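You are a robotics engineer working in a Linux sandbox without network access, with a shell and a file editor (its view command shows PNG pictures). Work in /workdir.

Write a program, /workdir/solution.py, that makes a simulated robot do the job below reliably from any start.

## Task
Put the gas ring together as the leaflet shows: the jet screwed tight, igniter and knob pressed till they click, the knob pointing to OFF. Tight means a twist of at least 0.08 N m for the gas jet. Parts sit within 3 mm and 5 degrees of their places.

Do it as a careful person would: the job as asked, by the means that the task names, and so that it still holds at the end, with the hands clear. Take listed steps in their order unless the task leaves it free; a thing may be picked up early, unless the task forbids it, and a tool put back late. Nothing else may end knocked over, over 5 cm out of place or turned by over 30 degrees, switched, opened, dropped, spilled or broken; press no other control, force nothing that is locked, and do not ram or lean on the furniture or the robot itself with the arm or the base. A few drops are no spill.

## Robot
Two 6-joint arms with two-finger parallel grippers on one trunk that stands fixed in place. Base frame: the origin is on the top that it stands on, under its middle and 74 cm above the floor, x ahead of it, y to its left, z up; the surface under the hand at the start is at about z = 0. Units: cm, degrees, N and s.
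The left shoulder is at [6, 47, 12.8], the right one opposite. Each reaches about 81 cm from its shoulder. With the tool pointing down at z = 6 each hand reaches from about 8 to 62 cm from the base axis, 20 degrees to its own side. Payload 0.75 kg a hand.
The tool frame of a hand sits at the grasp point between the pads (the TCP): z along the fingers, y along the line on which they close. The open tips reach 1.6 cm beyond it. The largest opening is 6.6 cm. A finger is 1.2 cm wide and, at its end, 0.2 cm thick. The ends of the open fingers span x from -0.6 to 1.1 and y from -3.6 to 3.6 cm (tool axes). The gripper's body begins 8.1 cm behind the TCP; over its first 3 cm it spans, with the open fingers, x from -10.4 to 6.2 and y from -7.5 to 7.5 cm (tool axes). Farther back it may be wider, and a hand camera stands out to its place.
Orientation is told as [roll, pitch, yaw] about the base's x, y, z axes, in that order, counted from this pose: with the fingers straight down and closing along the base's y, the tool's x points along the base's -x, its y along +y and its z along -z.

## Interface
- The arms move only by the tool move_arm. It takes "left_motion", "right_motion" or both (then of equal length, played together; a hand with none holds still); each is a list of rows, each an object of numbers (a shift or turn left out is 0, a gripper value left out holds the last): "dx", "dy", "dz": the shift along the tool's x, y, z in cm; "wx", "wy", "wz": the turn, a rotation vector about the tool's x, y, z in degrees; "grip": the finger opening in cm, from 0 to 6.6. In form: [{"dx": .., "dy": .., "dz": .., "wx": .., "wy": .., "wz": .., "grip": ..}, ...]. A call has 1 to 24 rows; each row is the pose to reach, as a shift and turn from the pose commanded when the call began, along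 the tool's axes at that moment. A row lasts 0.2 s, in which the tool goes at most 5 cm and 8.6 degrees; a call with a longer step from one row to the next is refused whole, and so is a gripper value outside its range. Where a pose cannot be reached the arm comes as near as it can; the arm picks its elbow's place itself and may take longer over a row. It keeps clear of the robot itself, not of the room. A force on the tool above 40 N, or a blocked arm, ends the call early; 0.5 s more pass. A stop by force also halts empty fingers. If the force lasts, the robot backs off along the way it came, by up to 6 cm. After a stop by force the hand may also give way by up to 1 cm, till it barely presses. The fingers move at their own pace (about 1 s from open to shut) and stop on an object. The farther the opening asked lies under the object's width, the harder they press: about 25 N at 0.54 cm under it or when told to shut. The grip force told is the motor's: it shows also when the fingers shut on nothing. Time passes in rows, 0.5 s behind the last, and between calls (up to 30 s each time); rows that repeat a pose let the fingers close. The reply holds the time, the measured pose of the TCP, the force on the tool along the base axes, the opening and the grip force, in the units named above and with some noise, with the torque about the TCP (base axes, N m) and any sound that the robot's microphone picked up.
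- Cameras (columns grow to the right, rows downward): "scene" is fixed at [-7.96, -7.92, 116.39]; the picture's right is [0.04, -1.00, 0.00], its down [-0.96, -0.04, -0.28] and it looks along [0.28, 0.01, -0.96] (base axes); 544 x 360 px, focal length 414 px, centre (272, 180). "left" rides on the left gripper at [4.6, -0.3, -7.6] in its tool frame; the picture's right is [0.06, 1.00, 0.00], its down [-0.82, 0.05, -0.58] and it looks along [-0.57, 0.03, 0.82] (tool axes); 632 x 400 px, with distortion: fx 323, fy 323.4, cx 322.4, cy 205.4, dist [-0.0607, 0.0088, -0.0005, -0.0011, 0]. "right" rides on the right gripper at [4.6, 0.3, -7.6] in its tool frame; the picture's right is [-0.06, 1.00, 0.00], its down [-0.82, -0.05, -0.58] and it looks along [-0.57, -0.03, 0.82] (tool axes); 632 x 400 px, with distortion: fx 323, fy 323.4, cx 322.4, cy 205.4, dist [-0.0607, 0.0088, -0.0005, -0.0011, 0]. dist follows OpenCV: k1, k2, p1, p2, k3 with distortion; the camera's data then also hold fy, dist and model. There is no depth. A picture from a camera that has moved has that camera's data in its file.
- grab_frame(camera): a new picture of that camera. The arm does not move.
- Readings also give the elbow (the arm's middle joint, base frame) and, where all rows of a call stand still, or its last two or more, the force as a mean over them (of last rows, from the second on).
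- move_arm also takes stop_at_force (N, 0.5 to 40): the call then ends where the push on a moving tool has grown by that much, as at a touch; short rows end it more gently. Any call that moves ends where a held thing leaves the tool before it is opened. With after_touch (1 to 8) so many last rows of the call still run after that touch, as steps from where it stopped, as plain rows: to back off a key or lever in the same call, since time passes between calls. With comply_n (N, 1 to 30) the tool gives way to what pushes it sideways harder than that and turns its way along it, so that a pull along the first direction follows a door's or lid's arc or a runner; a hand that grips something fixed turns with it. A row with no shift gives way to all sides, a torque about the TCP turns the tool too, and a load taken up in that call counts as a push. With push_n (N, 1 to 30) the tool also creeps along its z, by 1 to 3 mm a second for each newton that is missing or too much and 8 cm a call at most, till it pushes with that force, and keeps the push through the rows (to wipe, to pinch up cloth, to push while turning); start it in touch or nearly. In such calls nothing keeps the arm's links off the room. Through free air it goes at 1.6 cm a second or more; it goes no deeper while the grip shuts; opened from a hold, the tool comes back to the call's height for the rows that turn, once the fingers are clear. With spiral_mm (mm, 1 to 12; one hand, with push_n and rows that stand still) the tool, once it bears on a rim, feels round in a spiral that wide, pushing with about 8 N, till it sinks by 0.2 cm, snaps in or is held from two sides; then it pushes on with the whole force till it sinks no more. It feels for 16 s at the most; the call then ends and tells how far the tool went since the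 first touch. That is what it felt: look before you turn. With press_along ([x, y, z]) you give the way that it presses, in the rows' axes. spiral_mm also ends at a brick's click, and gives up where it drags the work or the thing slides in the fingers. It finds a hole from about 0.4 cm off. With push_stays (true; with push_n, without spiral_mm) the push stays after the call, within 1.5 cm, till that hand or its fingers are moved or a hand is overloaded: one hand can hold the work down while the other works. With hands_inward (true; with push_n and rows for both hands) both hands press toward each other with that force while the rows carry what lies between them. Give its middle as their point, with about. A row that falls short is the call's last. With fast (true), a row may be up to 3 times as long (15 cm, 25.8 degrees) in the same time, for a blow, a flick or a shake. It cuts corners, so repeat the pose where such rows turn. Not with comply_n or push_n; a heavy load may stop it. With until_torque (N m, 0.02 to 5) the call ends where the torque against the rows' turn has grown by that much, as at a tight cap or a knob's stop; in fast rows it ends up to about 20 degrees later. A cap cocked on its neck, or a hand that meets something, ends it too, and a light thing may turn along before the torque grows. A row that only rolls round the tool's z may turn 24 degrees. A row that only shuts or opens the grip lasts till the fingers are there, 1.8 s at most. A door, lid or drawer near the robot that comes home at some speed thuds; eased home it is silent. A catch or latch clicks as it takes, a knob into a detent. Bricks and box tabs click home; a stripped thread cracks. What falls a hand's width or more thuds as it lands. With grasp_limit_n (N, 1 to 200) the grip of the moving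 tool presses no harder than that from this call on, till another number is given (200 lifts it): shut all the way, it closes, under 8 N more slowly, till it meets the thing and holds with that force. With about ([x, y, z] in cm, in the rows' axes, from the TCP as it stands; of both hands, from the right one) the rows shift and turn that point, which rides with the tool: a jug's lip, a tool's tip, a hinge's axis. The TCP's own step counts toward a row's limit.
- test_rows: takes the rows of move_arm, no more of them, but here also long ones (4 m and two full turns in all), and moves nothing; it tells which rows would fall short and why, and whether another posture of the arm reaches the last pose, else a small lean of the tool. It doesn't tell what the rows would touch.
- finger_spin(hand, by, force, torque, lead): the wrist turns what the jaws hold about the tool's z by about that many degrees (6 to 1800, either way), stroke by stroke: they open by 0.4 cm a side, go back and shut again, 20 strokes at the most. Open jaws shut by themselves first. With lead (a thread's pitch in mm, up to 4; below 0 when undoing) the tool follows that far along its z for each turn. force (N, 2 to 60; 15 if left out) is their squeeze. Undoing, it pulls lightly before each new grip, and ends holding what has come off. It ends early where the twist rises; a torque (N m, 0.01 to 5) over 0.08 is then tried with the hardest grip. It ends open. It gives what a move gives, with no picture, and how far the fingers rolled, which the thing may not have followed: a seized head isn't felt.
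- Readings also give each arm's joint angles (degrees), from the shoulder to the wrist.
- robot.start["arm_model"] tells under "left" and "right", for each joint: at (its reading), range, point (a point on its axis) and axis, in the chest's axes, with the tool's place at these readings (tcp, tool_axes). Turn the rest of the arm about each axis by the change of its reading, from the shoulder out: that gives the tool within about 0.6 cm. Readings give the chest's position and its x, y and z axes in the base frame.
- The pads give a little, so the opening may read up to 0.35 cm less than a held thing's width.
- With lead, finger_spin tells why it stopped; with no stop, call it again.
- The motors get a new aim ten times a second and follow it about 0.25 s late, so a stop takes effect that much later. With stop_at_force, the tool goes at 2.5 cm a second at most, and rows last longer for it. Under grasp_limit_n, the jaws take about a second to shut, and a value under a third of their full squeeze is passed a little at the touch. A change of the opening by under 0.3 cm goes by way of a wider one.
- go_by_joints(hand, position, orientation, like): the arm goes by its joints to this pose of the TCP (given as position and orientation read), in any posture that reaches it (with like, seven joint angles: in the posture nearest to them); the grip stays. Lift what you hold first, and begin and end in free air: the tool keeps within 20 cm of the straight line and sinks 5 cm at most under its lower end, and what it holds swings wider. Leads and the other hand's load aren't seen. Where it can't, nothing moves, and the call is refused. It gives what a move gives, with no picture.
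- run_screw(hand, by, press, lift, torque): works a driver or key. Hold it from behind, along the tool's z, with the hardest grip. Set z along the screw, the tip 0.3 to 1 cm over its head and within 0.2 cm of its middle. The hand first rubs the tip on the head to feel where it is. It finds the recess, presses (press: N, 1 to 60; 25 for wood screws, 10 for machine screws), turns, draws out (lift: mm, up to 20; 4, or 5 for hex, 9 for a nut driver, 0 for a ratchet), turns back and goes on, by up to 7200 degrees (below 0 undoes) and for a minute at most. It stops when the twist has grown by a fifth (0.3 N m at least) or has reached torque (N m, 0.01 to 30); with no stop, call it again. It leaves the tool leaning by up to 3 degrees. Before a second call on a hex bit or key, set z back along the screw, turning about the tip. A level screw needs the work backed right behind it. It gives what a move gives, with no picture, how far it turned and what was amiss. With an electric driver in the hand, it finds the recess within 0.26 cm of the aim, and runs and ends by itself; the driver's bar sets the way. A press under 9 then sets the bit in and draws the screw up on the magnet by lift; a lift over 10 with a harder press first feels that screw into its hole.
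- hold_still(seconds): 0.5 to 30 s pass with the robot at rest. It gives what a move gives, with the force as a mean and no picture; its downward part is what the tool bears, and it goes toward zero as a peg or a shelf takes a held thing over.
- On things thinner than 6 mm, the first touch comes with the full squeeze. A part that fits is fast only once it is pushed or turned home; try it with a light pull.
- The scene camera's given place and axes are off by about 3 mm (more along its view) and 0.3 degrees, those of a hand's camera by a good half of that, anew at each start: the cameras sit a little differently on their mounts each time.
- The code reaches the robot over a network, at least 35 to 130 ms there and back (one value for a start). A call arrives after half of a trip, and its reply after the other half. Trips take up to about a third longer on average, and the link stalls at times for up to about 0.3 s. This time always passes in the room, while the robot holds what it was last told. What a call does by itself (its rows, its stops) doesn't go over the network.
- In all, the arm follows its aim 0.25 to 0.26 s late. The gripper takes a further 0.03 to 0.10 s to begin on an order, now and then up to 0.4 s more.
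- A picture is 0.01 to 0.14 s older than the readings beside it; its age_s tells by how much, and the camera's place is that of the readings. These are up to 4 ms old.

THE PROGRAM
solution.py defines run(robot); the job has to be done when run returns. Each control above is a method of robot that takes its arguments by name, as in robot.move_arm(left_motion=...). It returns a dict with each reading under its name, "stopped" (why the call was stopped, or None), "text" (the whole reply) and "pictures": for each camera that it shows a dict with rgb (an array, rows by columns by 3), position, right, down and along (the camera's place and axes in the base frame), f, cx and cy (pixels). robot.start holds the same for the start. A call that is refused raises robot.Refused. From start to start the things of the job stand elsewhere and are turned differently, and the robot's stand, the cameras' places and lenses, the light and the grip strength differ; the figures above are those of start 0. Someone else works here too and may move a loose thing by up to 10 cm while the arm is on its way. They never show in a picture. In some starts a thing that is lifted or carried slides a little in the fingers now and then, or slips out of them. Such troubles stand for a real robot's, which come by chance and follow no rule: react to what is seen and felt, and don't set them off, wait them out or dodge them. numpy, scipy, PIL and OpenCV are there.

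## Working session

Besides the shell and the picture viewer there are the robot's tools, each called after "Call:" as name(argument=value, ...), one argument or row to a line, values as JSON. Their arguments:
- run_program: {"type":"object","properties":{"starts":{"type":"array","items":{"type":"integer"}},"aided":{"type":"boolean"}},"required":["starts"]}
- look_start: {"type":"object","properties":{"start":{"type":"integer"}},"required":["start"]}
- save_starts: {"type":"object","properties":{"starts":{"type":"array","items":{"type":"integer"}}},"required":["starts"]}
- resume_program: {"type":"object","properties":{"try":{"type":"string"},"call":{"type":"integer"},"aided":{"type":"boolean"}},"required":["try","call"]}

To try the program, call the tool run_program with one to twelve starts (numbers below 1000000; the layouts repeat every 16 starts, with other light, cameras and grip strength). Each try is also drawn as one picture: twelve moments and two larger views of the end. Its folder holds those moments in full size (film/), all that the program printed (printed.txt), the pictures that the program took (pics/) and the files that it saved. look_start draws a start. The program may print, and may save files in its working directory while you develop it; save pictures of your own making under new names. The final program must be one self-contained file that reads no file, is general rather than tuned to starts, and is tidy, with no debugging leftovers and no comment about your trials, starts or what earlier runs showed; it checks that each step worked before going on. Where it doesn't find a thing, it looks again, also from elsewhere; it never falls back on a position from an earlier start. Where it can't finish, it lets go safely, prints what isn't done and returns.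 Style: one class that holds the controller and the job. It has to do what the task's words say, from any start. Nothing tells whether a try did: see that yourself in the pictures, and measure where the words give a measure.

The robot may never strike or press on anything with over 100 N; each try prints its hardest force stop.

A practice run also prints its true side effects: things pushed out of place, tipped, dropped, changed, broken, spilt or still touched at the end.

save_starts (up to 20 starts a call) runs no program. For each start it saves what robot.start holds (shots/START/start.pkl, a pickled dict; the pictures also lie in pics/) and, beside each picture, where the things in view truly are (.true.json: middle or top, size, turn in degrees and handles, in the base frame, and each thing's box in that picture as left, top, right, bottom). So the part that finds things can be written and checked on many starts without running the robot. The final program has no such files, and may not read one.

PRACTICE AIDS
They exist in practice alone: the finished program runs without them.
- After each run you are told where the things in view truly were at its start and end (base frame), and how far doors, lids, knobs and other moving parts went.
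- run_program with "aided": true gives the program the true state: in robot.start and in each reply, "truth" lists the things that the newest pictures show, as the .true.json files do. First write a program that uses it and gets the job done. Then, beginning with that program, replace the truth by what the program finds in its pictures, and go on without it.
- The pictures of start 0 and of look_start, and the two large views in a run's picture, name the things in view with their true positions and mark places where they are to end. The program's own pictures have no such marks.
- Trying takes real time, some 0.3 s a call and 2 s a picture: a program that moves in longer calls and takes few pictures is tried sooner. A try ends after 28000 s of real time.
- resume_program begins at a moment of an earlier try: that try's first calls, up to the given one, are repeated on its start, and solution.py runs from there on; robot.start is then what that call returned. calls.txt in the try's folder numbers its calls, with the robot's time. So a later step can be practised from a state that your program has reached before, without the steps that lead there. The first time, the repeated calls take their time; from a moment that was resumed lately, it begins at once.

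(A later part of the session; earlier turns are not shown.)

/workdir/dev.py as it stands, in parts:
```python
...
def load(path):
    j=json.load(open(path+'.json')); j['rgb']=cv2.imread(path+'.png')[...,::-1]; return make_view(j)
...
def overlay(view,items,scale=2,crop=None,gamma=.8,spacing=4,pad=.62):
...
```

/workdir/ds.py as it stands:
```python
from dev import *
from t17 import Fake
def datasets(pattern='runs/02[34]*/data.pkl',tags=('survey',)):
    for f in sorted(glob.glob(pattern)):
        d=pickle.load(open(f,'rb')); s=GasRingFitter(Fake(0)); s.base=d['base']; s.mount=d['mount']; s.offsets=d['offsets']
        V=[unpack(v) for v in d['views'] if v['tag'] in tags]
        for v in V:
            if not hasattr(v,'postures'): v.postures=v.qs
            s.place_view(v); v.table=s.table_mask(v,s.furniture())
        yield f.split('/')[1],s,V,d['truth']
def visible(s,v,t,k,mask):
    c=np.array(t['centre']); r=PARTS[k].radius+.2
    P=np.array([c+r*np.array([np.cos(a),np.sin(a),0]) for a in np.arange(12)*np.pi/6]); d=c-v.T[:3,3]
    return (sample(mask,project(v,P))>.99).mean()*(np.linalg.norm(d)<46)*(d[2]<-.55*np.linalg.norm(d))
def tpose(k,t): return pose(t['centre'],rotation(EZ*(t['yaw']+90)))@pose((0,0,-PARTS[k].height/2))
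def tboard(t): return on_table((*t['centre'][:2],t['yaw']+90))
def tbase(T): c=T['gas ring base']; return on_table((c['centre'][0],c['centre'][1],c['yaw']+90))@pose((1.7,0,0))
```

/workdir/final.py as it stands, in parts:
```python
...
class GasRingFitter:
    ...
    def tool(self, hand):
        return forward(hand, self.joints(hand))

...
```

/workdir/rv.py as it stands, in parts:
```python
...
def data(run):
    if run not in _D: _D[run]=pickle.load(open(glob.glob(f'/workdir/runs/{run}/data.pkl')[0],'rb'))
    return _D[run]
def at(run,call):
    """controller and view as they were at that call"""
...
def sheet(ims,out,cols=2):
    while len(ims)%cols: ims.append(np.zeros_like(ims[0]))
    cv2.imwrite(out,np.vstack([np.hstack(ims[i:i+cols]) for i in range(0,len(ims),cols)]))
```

```bash
cd /workdir && awk '/CHECKPOINT.*drip/,/CHECKPOINT.*igniter/' runs/049_start227/log.txt | grep -v "^     base" | cut -c1-130 | head -22; echo; grep -v "^     base" runs/049_start243/log.txt | sed -n '/INSPECT gas jet #97/,/lined up/p' | cut -c1-200 | head -32; for f in runs/04[3489]_*/log.txt; do awk '/CHECKPOINT.*drip/,/CHECKPOINT.*igniter/' $f | grep -A8 -m1 "press_home True" | grep "^INSPECT" | head -2 | awk '{printf "%s ",$(NF-2)}'; echo -n "| "; done
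```

```text
CHECKPOINT 191 drip bowl t=348 real=635
located drip bowl #195 [36.08 -46.14 1.22] 
approach drip bowl right tilt -5 cost 0.5 pad [0.35 1.05] goal [36.71 -1.73 4.57] T0 real=645
  down q0.45  miss [0.04 -0.01 0.04 0.20 -0.22 -0.12] #200 F[0.10 0.00 1.40] w5.58
  load q0.40 s0.48 [0.21 -0.01 -0.03 1.37 -1.49 -0.28]  #203 F[0.40 0.30 -3.50] w3.87
  load q0.36 s0.42 [0.04 0.01 0.01 0.07 -0.62 0.04]  #205 F[-3.00 -4.20 -2.50] w3.87
      SEEN [-0.26 0.08 3.58] y0.5 t0.6 
  load q0.43 s0.55 [0.01 -0.00 -0.00 -0.20 0.06 -2.74]  #207 F[-0.60 0.40 0.00] w3.87
      SEEN [0.03 0.05 2.22] y2.8 t0.1 
  lined up [-0.04 -0.03 1.72 -0.07 0.44 0.37] #215 F[2.30 4.40 -1.70] w3.87
  lowered 0.71 [0.03 0.02 0.70 0.17 -0.39 0.27] #218 F[2.70 3.90 2.70] w3.87 
    #219 t=386.4 ['the right tool went since the first touch: [-0.09, 0.04, -0.69]', 'stopped in row 2 (right hand): it sank and b
  SPIRAL [-0.06 0.06 -0.72 0.55 -1.64 -0.89] #219 F[1.70 2.50 1.60] w3.87 
  load q0.47 s0.61 [0.01 -0.00 -0.01 -0.75 1.19 -1.73]  #220 F[1.70 2.50 1.60] w3.87
      SEEN [-0.03 0.09 -0.01] y1.2 t0.9 
  press_home True #220 F[1.70 2.50 1.60] w3.87
INSPECT drip bowl #224 q0.53 SEEN [-0.06 0.06 -0.05] y5.2 t0.7  False
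INSPECT drip bowl #228 q0.72 SEEN [0.00 0.11 -0.05] y5.9 t0.2  False
INSPECT drip bowl #228 q0.71 SEEN [0.00 0.11 -0.05] y5.9 t0.2  False
located drip bowl #228 [36.70 -1.63 4.52] 
INSPECT drip bowl #232 q0.77 SEEN [0.01 0.12 -0.08] y6.9 t0.4  False
INSPECT drip bowl #232 q0.76 SEEN [0.01 0.12 -0.08] y6.8 t0.4  False

INSPECT gas jet #97 q0.66 SEEN [-12.43 4.44 0.47] y-150.2 t88.7  False
located gas jet #97 [25.18 3.84 6.90] 
approach gas jet left tilt -45 cost 5.9 pad [0.35 1.05] goal [36.70 -1.47 5.62] T0 real=405
  down q0.85  miss [-0.01 0.03 0.05 -0.19 -0.09 0.01] #103 F[0.00 -0.20 1.40] w3.42
  load q0.70 s0.83 [-0.07 0.01 0.06 0.35 2.17 -0.97]  #106 F[-1.20 -1.20 -2.10] w1.59
  load q0.73 s0.90 [-0.00 -0.00 -0.03 -0.09 -0.16 0.26]  #108 F[-0.70 0.10 0.90] w1.59
      SEEN [0.06 -0.21 3.02] y-105.3 t0.7 
  load q0.72 s0.84 [0.02 -0.00 -0.04 -0.10 -0.89 0.26]  #113 F[2.70 -2.70 -2.20] w1.59
      SEEN [0.01 -0.01 1.22] y-105.0 t1.2 
  lined up [-0.04 0.03 0.88 -0.75 -0.40 -0.17] #117 F[-1.00 0.20 -2.40] w1.59
y1.0 y1.7 | y-0.4 y1.2 | y2.2 | y-1.1 y-0.8 | y-1.0 y-1.6 | y-0.5 y-1.5 | y-0.4 y-0.1 | y-0.2 y-2.3 | y0.6 y0.1 | y-0.4 y1.1 | y-2.3 y-1.1 | y-1.3 y-1.2 | y-1.7 y-2.0 | | y-0.1 y0.6 | y-1.6 y-0.8 | y-0.9 y-1.7 | y0.1 y0.9 | y-0.3 y0.9 | y0.1 y0.2 | y-0.0 y-1.0 | y-0.2 y-0.2 | y0.8 y0.6 | y0.6 y-2.4 | y5.2 y5.9 | y1.5 y-2.1 | y1.9 y2.9 | y1.7 y2.8 | y-1.2 y0.5 | y-0.1 y-0.4 | y-1.2 y0.0 | y0.6 y-0.1 | 
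```

```bash
cd /workdir && grep -v "^     base" runs/049_start243/log.txt | grep -B3 -A1 "met something" | cut -c1-220; cat > t79.py <<'EOF'
from rv import *
ims=[]
for run,cs in (('049_start227',(195,203,207,220)),('049_start243',(474,476)),('049_start255',(334,340))):
  for c in cs:
    try: s,v=at(run,c)
    except StopIteration: print('no',c,[p['call'] for p in data(run)['views'] if abs(p['call']-c)<8]); continue
    k={'227':BOWL,'243':KNOB,'255':COVER}[run[-3:]]
    l=s.load[v.hand]; T=v.tool@l.in_tool if l else s.places.get(k)
    ims.append(overlay(v,[(PARTS[k].solids,T)],crop=380,pad=1.0))
sheet(ims,'v/a.png',4)
EOF
python t79.py
```

```text
INSPECT gas jet #124 q0.80 SEEN [0.03 0.12 0.45] y-104.8 t2.3  True
approach gas jet right tilt 0 cost 1.4 pad [0.   1.05] goal [36.82 -1.42 6.00] T0 real=479
  down q0.67  miss [0.36 0.14 0.60 0.72 -0.26 0.21] #133 F[3.90 5.70 0.00] w3.43
!! TROUBLE in try_part #133 the right hand met something on its way down
INSPECT gas jet #138 q0.74 SEEN [0.01 0.02 0.39] y0.0 t0.8  True
located gas jet #138 [36.81 -1.74 6.01] 
approach gas jet right tilt 0 cost 1.1 pad [0.   1.05] goal [36.80 -1.77 6.00] T0 real=502
  down q0.69  miss [0.35 0.22 0.89 0.86 -0.28 -0.23] #146 F[1.90 2.70 0.80] w3.38
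!! TROUBLE in try_part #146 the right hand met something on its way down
INSPECT gas jet #151 q0.77 SEEN [0.06 0.03 0.34] y0.0 t0.3  True
```

View /workdir/v/a.png

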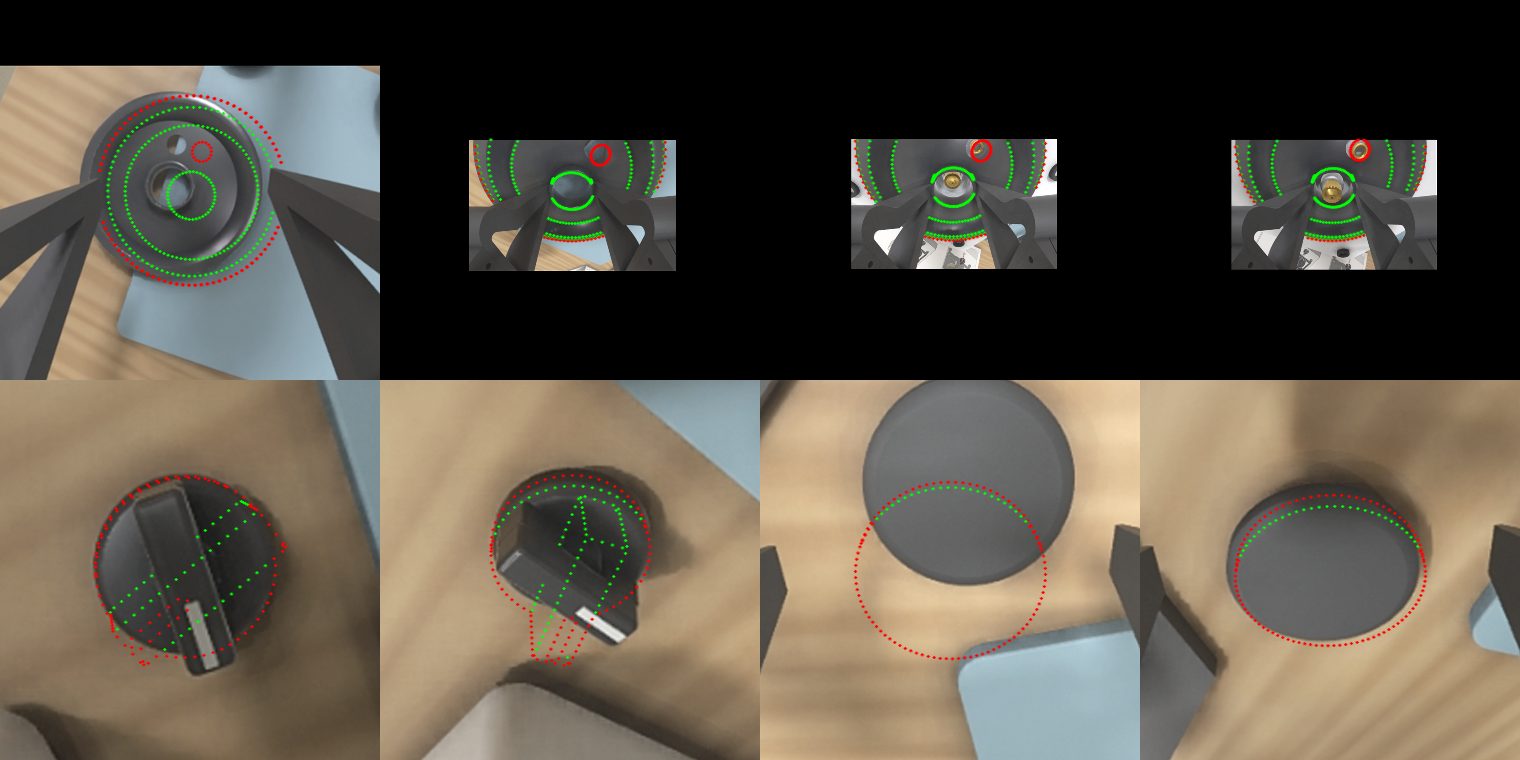

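```bash
cd /workdir && ls && wc -l src/*.py final.py
```

```text
B.pkl
R.pkl
__pycache__
ba0.pkl
ba0.py
baseP.pkl
basefits2.pkl
bound.pkl
bound2.pkl
build.py
dev.py
dev_solution.py
ds.py
e1.py
e_sink.py
ed.py
exp.py
exp2.py
final.py
final_035.py
final_039.py
final_043.py
final_049.py
layouts.pkl
lib0.py
lib1.py
mont.py
mount.pkl
pics
runs
rv.py
shapefit.py
shots
solution.py
src
src_044
src_bak1
start0
summ.sh
t1.py
t10.py
t11.py
t12.py
t13.py
t14.py
t15.py
t16.py
t17.py
t18.py
t19.py
t2.py
t20.py
t21.py
t22.py
t23.py
t24.py
t25.py
t26.py
t27.py
t28.py
t29.py
t3.py
t30.py
t31.py
t32.py
t33.py
t34.py
t35.py
t36.py
t37.py
t38.py
t39.py
t4.py
t40.py
t41.py
t42.py
t43.py
t44.py
t45.py
t46.py
t47.py
t48.py
t49.py
t5.py
t50.py
t51.py
t52.py
t53.py
t54.py
t55.py
t56.py
t57.py
t58.py
t59.py
t6.py
t60.py
t61.py
t62.py
t63.py
t64.py
t65.py
t66.py
t67.py
t68.py
t69.py
t7.py
t70.py
t71.py
t72.py
t73.py
t74.py
t75.py
t76.py
t77.py
t78.py
t79.py
t8.py
t9.py
v
   279 src/a_geom.py
    67 src/b_kin.py
   164 src/c_models.py
   118 src/d_vision.py
   101 src/d_world.py
   195 src/d_xfind.py
   286 src/e_ctrl.py
   221 src/f_plan.py
   127 src/g_see.py
   294 src/g_survey.py
   310 src/h_job.py
     4 src/z_run.py
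  2166 final.py
  4332 total
```

```bash
cd /workdir && cat src/h_job.py
```

```text
    # ------------------------------------------------------------ taking and leaving parts

    def approach(self, name, plan, level=None):
        """Brings the open fingers round the part, and looks at it twice on the way.
        With level, the part is known to stand with these axes."""
        hand, T = plan.hand, self.places[name] @ plan.tool
        up = self.way_up(T)
        self.travel(hand, shifted(T, HOVER * up), plan.hold.opening)
        for height, distance, tries in ((1.9, 1.3, 3), (0, 0.4, 3)):
            fit = self.fit_near(name, self.places[name], [self.look(hand)], distance, (0.3, 0.3, 0.12, *[0.1 if level else 2] * 2, 3))
            if fit.quality < 0.4:
                raise Trouble("the %s is not where it was" % name)
            self.places[name] = fit.T
            T = fit.T @ plan.tool
            if not self.glide(hand, shifted(T, height * up), 0.5 if height == 0 else 1.0) or self.tool(hand)[2, 3] > T[2, 3] + height + 0.45:
                raise Trouble("the %s hand met something on its way down" % hand)
            self.steer(hand, shifted(T, height * up), plan.hold.pad, 0.08, 0.12 if height == 0 else 0.4, tries)

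    def shut_on(self, hand, grip):
        """Shuts the fingers. True if they stop at the width of this grip; else they open again."""
        if abs(self.set_grip(hand, 0) + 0.13 - grip.width) < 0.3 + 0.02 * grip.width:
            return True
        self.set_grip(hand, grip.opening)
        return False

    def pick(self, name, plan):
        """Grips the part, lifts it and sees how it sits in the fingers."""
        hand, grip = plan.hand, plan.hold
        self.tried.append((hand, (self.places[name] @ plan.tool)[:3, 1]))
        self.approach(name, plan)
        if not self.shut_on(hand, grip):
            raise Trouble("the fingers did not close on the %s" % name)
        origin = self.places.pop(name)
        in_tool = inverse(self.tool(hand)) @ origin
        in_tool[1, 3] -= apply(in_tool @ plan.tool, grip.pad)[1]
        self.load[hand] = Record(name=name, hold=grip, in_tool=in_tool, origin=origin, base=None)
        self.handled.add(name)
        self.clicked.discard(name)
        if not self.glide(hand, shifted(self.tool(hand), 3 * EZ)):
            raise Trouble("the %s did not come up" % name)
        self.measure_load(hand, self.look(hand))

    def lower(self, hand, goal):
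        """Goes down to the tool pose goal in short steps, with a lead for the elbow, which sticks.
        Returns how far above the goal the hand has come to rest."""
        def above():
            return self.tool(hand)[2, 3] - goal[2, 3]

        aim, unloaded = max(above() - 0.65, -0.15), self.force(hand)[2]
        going = self.glide(hand, nudged(shifted(goal, aim * EZ), 0.25 * jacobian(hand, self.joints(hand))[:, 2]), 0.3)
        while going and above() - aim < (0.3 if self.force(hand)[2] > unloaded + 3 else 0.5) and aim > -0.1:
            step = min(0.35, aim + 0.15)
            going, aim = self.push(hand, step), aim - step
        return above()

    def withdraw(self, hand, height=3.5):
        """Takes the hand up and off what lies between its fingers; at the end of its reach, by the shoulder alone."""
        if self.command_known[hand]:
            T, q = self.tool(hand), self.joints(hand)
            straight = self.line(hand, shifted(T, height * self.way_up(T)))
            self.follow(hand, straight or [q + np.eye(6)[1] * height / jacobian(hand, q)[2, 1]])
        else:
            self.push(hand, -height - 0.5, 1.0)
            self.relax(hand)

    def release(self, hand):
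        if self.command_known[hand]:
            self.relax(hand)
        load, self.load[hand] = self.load[hand], None
        self.places[load.name] = self.tool(hand) @ load.in_tool
        self.set_grip(hand, min(load.hold.width + 0.8, WIDE))
        self.withdraw(hand)

    def bring(self, hand, goals, height):
        """Carries the held part to that height over the best of the goals. Returns the pose that it is to have there."""
        load = self.load[hand]
        ending = self.plan_ending(hand, load.name, inverse(load.in_tool), load.hold, goals)
        if ending is None:
            raise Trouble("the %s cannot be set down as it is held" % load.name)
        self.travel(hand, shifted(ending.pose @ inverse(load.in_tool), height * EZ))
        return ending.pose

    def set_down(self, hand, goals):
        """Sets the held part down in a free place."""
        load, place = self.load[hand], self.bring(hand, goals, 2.8)
        self.measure_load(hand, self.look(hand))
        goal = place @ inverse(load.in_tool)
        self.glide(hand, shifted(goal, 0.7 * EZ))
        self.lower(hand, shifted(goal, -0.6 * EZ))
        self.release(hand)

    # ------------------------------------------------------------ fitting parts

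    def seat(self, name):
        return self.base @ pose(PARTS[name].seat)

    def offset(self, name, T=None):
        """How far the part is from its seat: sideways, in height, in tilt and in turn."""
        off = inverse(self.seat(name)) @ (self.places[name] if T is None else T)
        turn = 0 if PARTS[name].round else min(abs(wrap(heading(off[:2, 0]) - turn)) for turn in PARTS[name].turns)
        return Record(aside=np.linalg.norm(apply(off, PARTS[name].middle)[:2]), above=off[2, 3], tilt=tilt_of(off), turn=turn)

    def levelled(self, name):
        """The pose of a part that sits in its seat, freed of the errors in height and tilt."""
        off = inverse(self.seat(name)) @ self.places[name]
        return self.seat(name) @ on_table((*apply(off, PARTS[name].middle)[:2], heading(off[:2, 0])))

    def in_place(self, name):
        off = self.offset(name)
        if name in CLICKING:
            return name in self.clicked and off.aside < 0.3 and off.above < 0.35 and off.turn < 3.5
        return off.aside < 0.22 and off.above < LOOSE.get(name, 0) + 0.22 and off.tilt < (6 if name == JET else 3.5) and off.turn < 3.2

    def see_both(self, hand):
        """Measures the held part and the base in one picture. Returns the base's pose as it shows there;
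        where the part has come to hide it, the base is taken to stand where it was last seen."""
        load, view = self.load[hand], self.look(hand)
        self.measure_load(hand, view)
        seen = self.measure_base(view)
        load.base = load.base if seen is None else seen
        if load.base is None and load.name != BOWL:
            raise Trouble("the base does not show")
        return self.base if load.base is None else load.base

    def line_up(self, hand, on_base):
        """Steers the held part to just above the mouth of its seat. Returns the tool's pose with the part at on_base."""
        load, entry = self.load[hand], PARTS[self.load[hand].name].entry
        first, last = ((0.75, 0.14), (0.45, 0.09)) if self.laden(hand) else ((0.65, 0.08), (0.3, 0.05))
        for height, within in (first, last, last, last):
            target = self.see_both(hand) @ on_base
            goal, miss = target @ inverse(load.in_tool), difference(self.tool(hand) @ load.in_tool, target)
            if miss[2] > entry + height + 0.6 or np.linalg.norm(miss[3:5]) > 1.5 or np.linalg.norm(miss[:2]) > 0.5:
                self.glide(hand, shifted(goal, (entry + height + 0.2) * EZ))
            there = self.steer(hand, shifted(goal, (entry + height) * EZ), load.in_tool[:3, 3], within, 0.2)
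            if there and height < 0.5 and np.linalg.norm(miss[:2]) < 0.3:
                break
        return goal

    def feel_for_seat(self, hand, force):
        """Lets the part, which bears on a rim, feel round for its way down."""
        down = -self.command[hand][2, :3]
        self.play(hand, [self.command[hand]] * 2, push_n=force, spiral_mm=4, press_along=down.tolist())

    def press_home(self, hand, on_base):
        """Lowers the held part into its seat. True if it has clicked there, or is seen to sit."""
        load = self.load[hand]
        name, goal = load.name, shifted(self.line_up(hand, on_base), LOOSE.get(load.name, 0) * EZ)
        self.heard = ""
        if self.lower(hand, goal) > PARTS[name].home and "snap" not in self.heard:
            if np.linalg.norm(difference(self.tool(hand) @ load.in_tool, goal @ load.in_tool)[:2]) > 0.55:
                return False
            self.feel_for_seat(hand, 5)
        if name in CLICKING:
            for _ in range(5):
                if "snap" in self.heard or self.tool(hand)[2, 3] > goal[2, 3] + 0.35 or not self.push(hand, 0.25):
                    break
            if "snap" in self.heard:
                self.clicked.add(name)
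            return name in self.clicked
        seen = self.see_both(hand)
        off = self.offset(name, self.base @ inverse(seen) @ self.tool(hand) @ load.in_tool)
        lowest = off.above - FOOT * np.radians(off.tilt) if name == SUPPORT and off.aside < 0.3 and off.tilt < 4 else off.above
        return off.aside < (0.35 if name == JET else 0.45) and lowest < LOOSE.get(name, 0) + PARTS[name].home + 0.03

    def insert(self, hand):
        """Carries the held part to the base and puts it into its seat."""
        name, entry = self.load[hand].name, PARTS[self.load[hand].name].entry
        aim = self.seat(name)
        if name in GUIDES:
            aim = shifted(aim, 0.5 * (self.places[GUIDES[name]] - aim)[:3, 3] * (1, 1, 0))
        on_base = inverse(self.base) @ self.bring(hand, [aim], entry + 2.3)
        for _ in range(3):
            if self.press_home(hand, on_base):
                self.release(hand)
                self.inspect(name, [self.look(hand)])
                if name == BOWL:
                    self.locate(name)
                return
            self.withdraw(hand, entry + 1.0)
        raise Trouble("the %s does not go into its seat" % name)

    def carry(self, name):
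        """Takes the part to its seat or, where one grip cannot do that, to a better place. With each go, more awkward grips will do."""
        start, seat, limit = self.grounded(name), self.seat(name), 8.5 + 1.5 * min(self.goes, 6)
        self.places[name] = (self.places[name] + start) / 2
        plan = self.plan_move(name, start, [seat], limit=8.5)
        detour = None if plan else self.plan_detour(name, start, seat, limit + 0.5)
        plan = plan or detour or self.plan_move(name, start, [seat], limit=limit + 9.5)
        if plan is None:
            raise Trouble("the %s cannot be gripped where it lies" % name)
        self.pick(name, plan)
        if detour:
            self.set_down(plan.hand, [plan.goal])
        else:
            self.insert(plan.hand)

    def twist_jet(self, hand, degrees, step, **options):
        """One stroke: the wrist winds back, the fingers centre and shut on the jet, turn and open.
        Returns how far they turned, and whether the torque stopped them."""
        if not self.command_known[hand]:
            self.relax(hand)
        self.roll(hand, SIDE[hand] * self.joints(hand)[5] - STROKE / 2, 23)
        T = self.tool(hand)
        self.steer(hand, shifted(T, apply(self.places[JET], SPINNING.point) - apply(T, SPINNING.pad)), SPINNING.pad, 0.1, 0.15, 3)
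        if not self.shut_on(hand, SPINNING):
            raise Trouble("the fingers did not close on the gas jet")
        before = self.joints(hand)[5]
        held = not self.roll(hand, degrees, step, **options)
        self.set_grip(hand, SPINNING.width + 1.0)
        return abs(self.joints(hand)[5] - before), held

    def screw_jet(self):
        """Turns the jet, which rests on its stub, until it withstands the twist in one fresh grip after another.
        A stop by torque swings the wrist back a little, so the last strokes have none. True if the jet is then seen to be down."""
        above = np.clip(self.offset(JET).above, 0, LOOSE[JET])
        self.places[JET] = shifted(self.seat(JET), above * EZ)
        plan = self.plan_move(JET, self.places[JET], [self.places[JET]], [SPINNING], 25)
        if plan is None:
            raise Trouble("no hand can stand over the gas jet")
        hand, firm, held, done = plan.hand, 0, False, 0.0
        self.approach(JET, plan, True)
        top = self.places[JET]
        for _ in range(20):
            if held:
                degrees, held = self.twist_jet(hand, 24, 6, until_torque=TIGHT)
                firm = firm + 1 if held else 0
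            else:
                degrees, held = self.twist_jet(hand, STROKE, 12, until_torque=0.06)
            done += degrees
            self.places[JET] = shifted(top, -min(LOOSE[JET] * done / THREAD, above) * EZ)
            if firm >= (2 if done > 0.9 * THREAD else 4):
                break
        for _ in range(2):
            self.twist_jet(hand, 15, 7.5)
        self.withdraw(hand)
        self.inspect(JET, [self.look(hand)])
        return firm >= 2 and self.offset(JET).above < 0.2

    # ------------------------------------------------------------ the job

    def attempt(self, step, *arguments):
        """Runs a step. Returns its result, or None if it ran into trouble."""
        try:
            return step(*arguments)
        except (Trouble, self.robot.Refused) as trouble:
            self.trouble = str(trouble)
            return None

    def put_aside(self, hand):
        """Frees the hand: it puts what it holds back where it was, or in a spare place."""
        load = self.load[hand]
        self.attempt(self.withdraw, hand, 2.0)
        if self.load[hand] and not self.over_base(load.origin):
            self.attempt(self.set_down, hand, [load.origin])
        if self.load[hand]:
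            turns = [turned(EZ, turn) for turn in range(0, 360, 360 if PARTS[load.name].round else 30)]
            self.attempt(self.set_down, hand, [spot @ T for spot in itertools.islice(self.spare_places(load.name), 12) for T in turns])
        if self.load[hand]:
            self.attempt(self.relax, hand)
            self.attempt(self.lower, hand, shifted(self.tool(hand), -self.tool(hand)[2, 3] * EZ))
        if self.load[hand]:
            self.attempt(self.release, hand)

    def recover(self):
        for hand in HANDS:
            if self.load[hand]:
                self.put_aside(hand)
            elif self.gap(hand, [self.joints(hand)], self.carried(hand), self.obstacles()) < 1.2:
                self.attempt(self.withdraw, hand)
        if self.base_lost:
            self.attempt(self.find_base)

    def try_part(self, name):
        """One go at a step of the leaflet. True if the step is then done."""
        self.locate(name)
        if not self.in_place(name):
            self.carry(name)
        return self.in_place(name) and (name != JET or self.screw_jet())

    def assemble(self, name):
        self.tried, self.searches = [], 0
        for self.goes in range(14):
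            if self.attempt(self.try_part, name):
                self.fitted.append(name)
                self.places[name] = self.levelled(name)
                return True
            self.recover()
        return False

    def get_ready(self):
        self.find_base()
        self.calibrate()
        self.survey()
        return True

    def still_in_place(self, name):
        self.locate(name)
        return self.in_place(name)

    def run(self):
        if any(self.attempt(self.get_ready) for _ in range(3)) and all(self.assemble(name) for name in PARTS):
            for name in (COVER, SUPPORT):
                if not self.attempt(self.still_in_place, name):
                    self.fitted.remove(name)
                    self.assemble(name)
        for hand in HANDS:
            self.attempt(self.park, hand)
        undone = [name for name in PARTS if name not in self.fitted]
        print("Not fitted: %s (%s)." % (", ".join(undone), self.trouble) if undone else "The gas ring is put together.")
```

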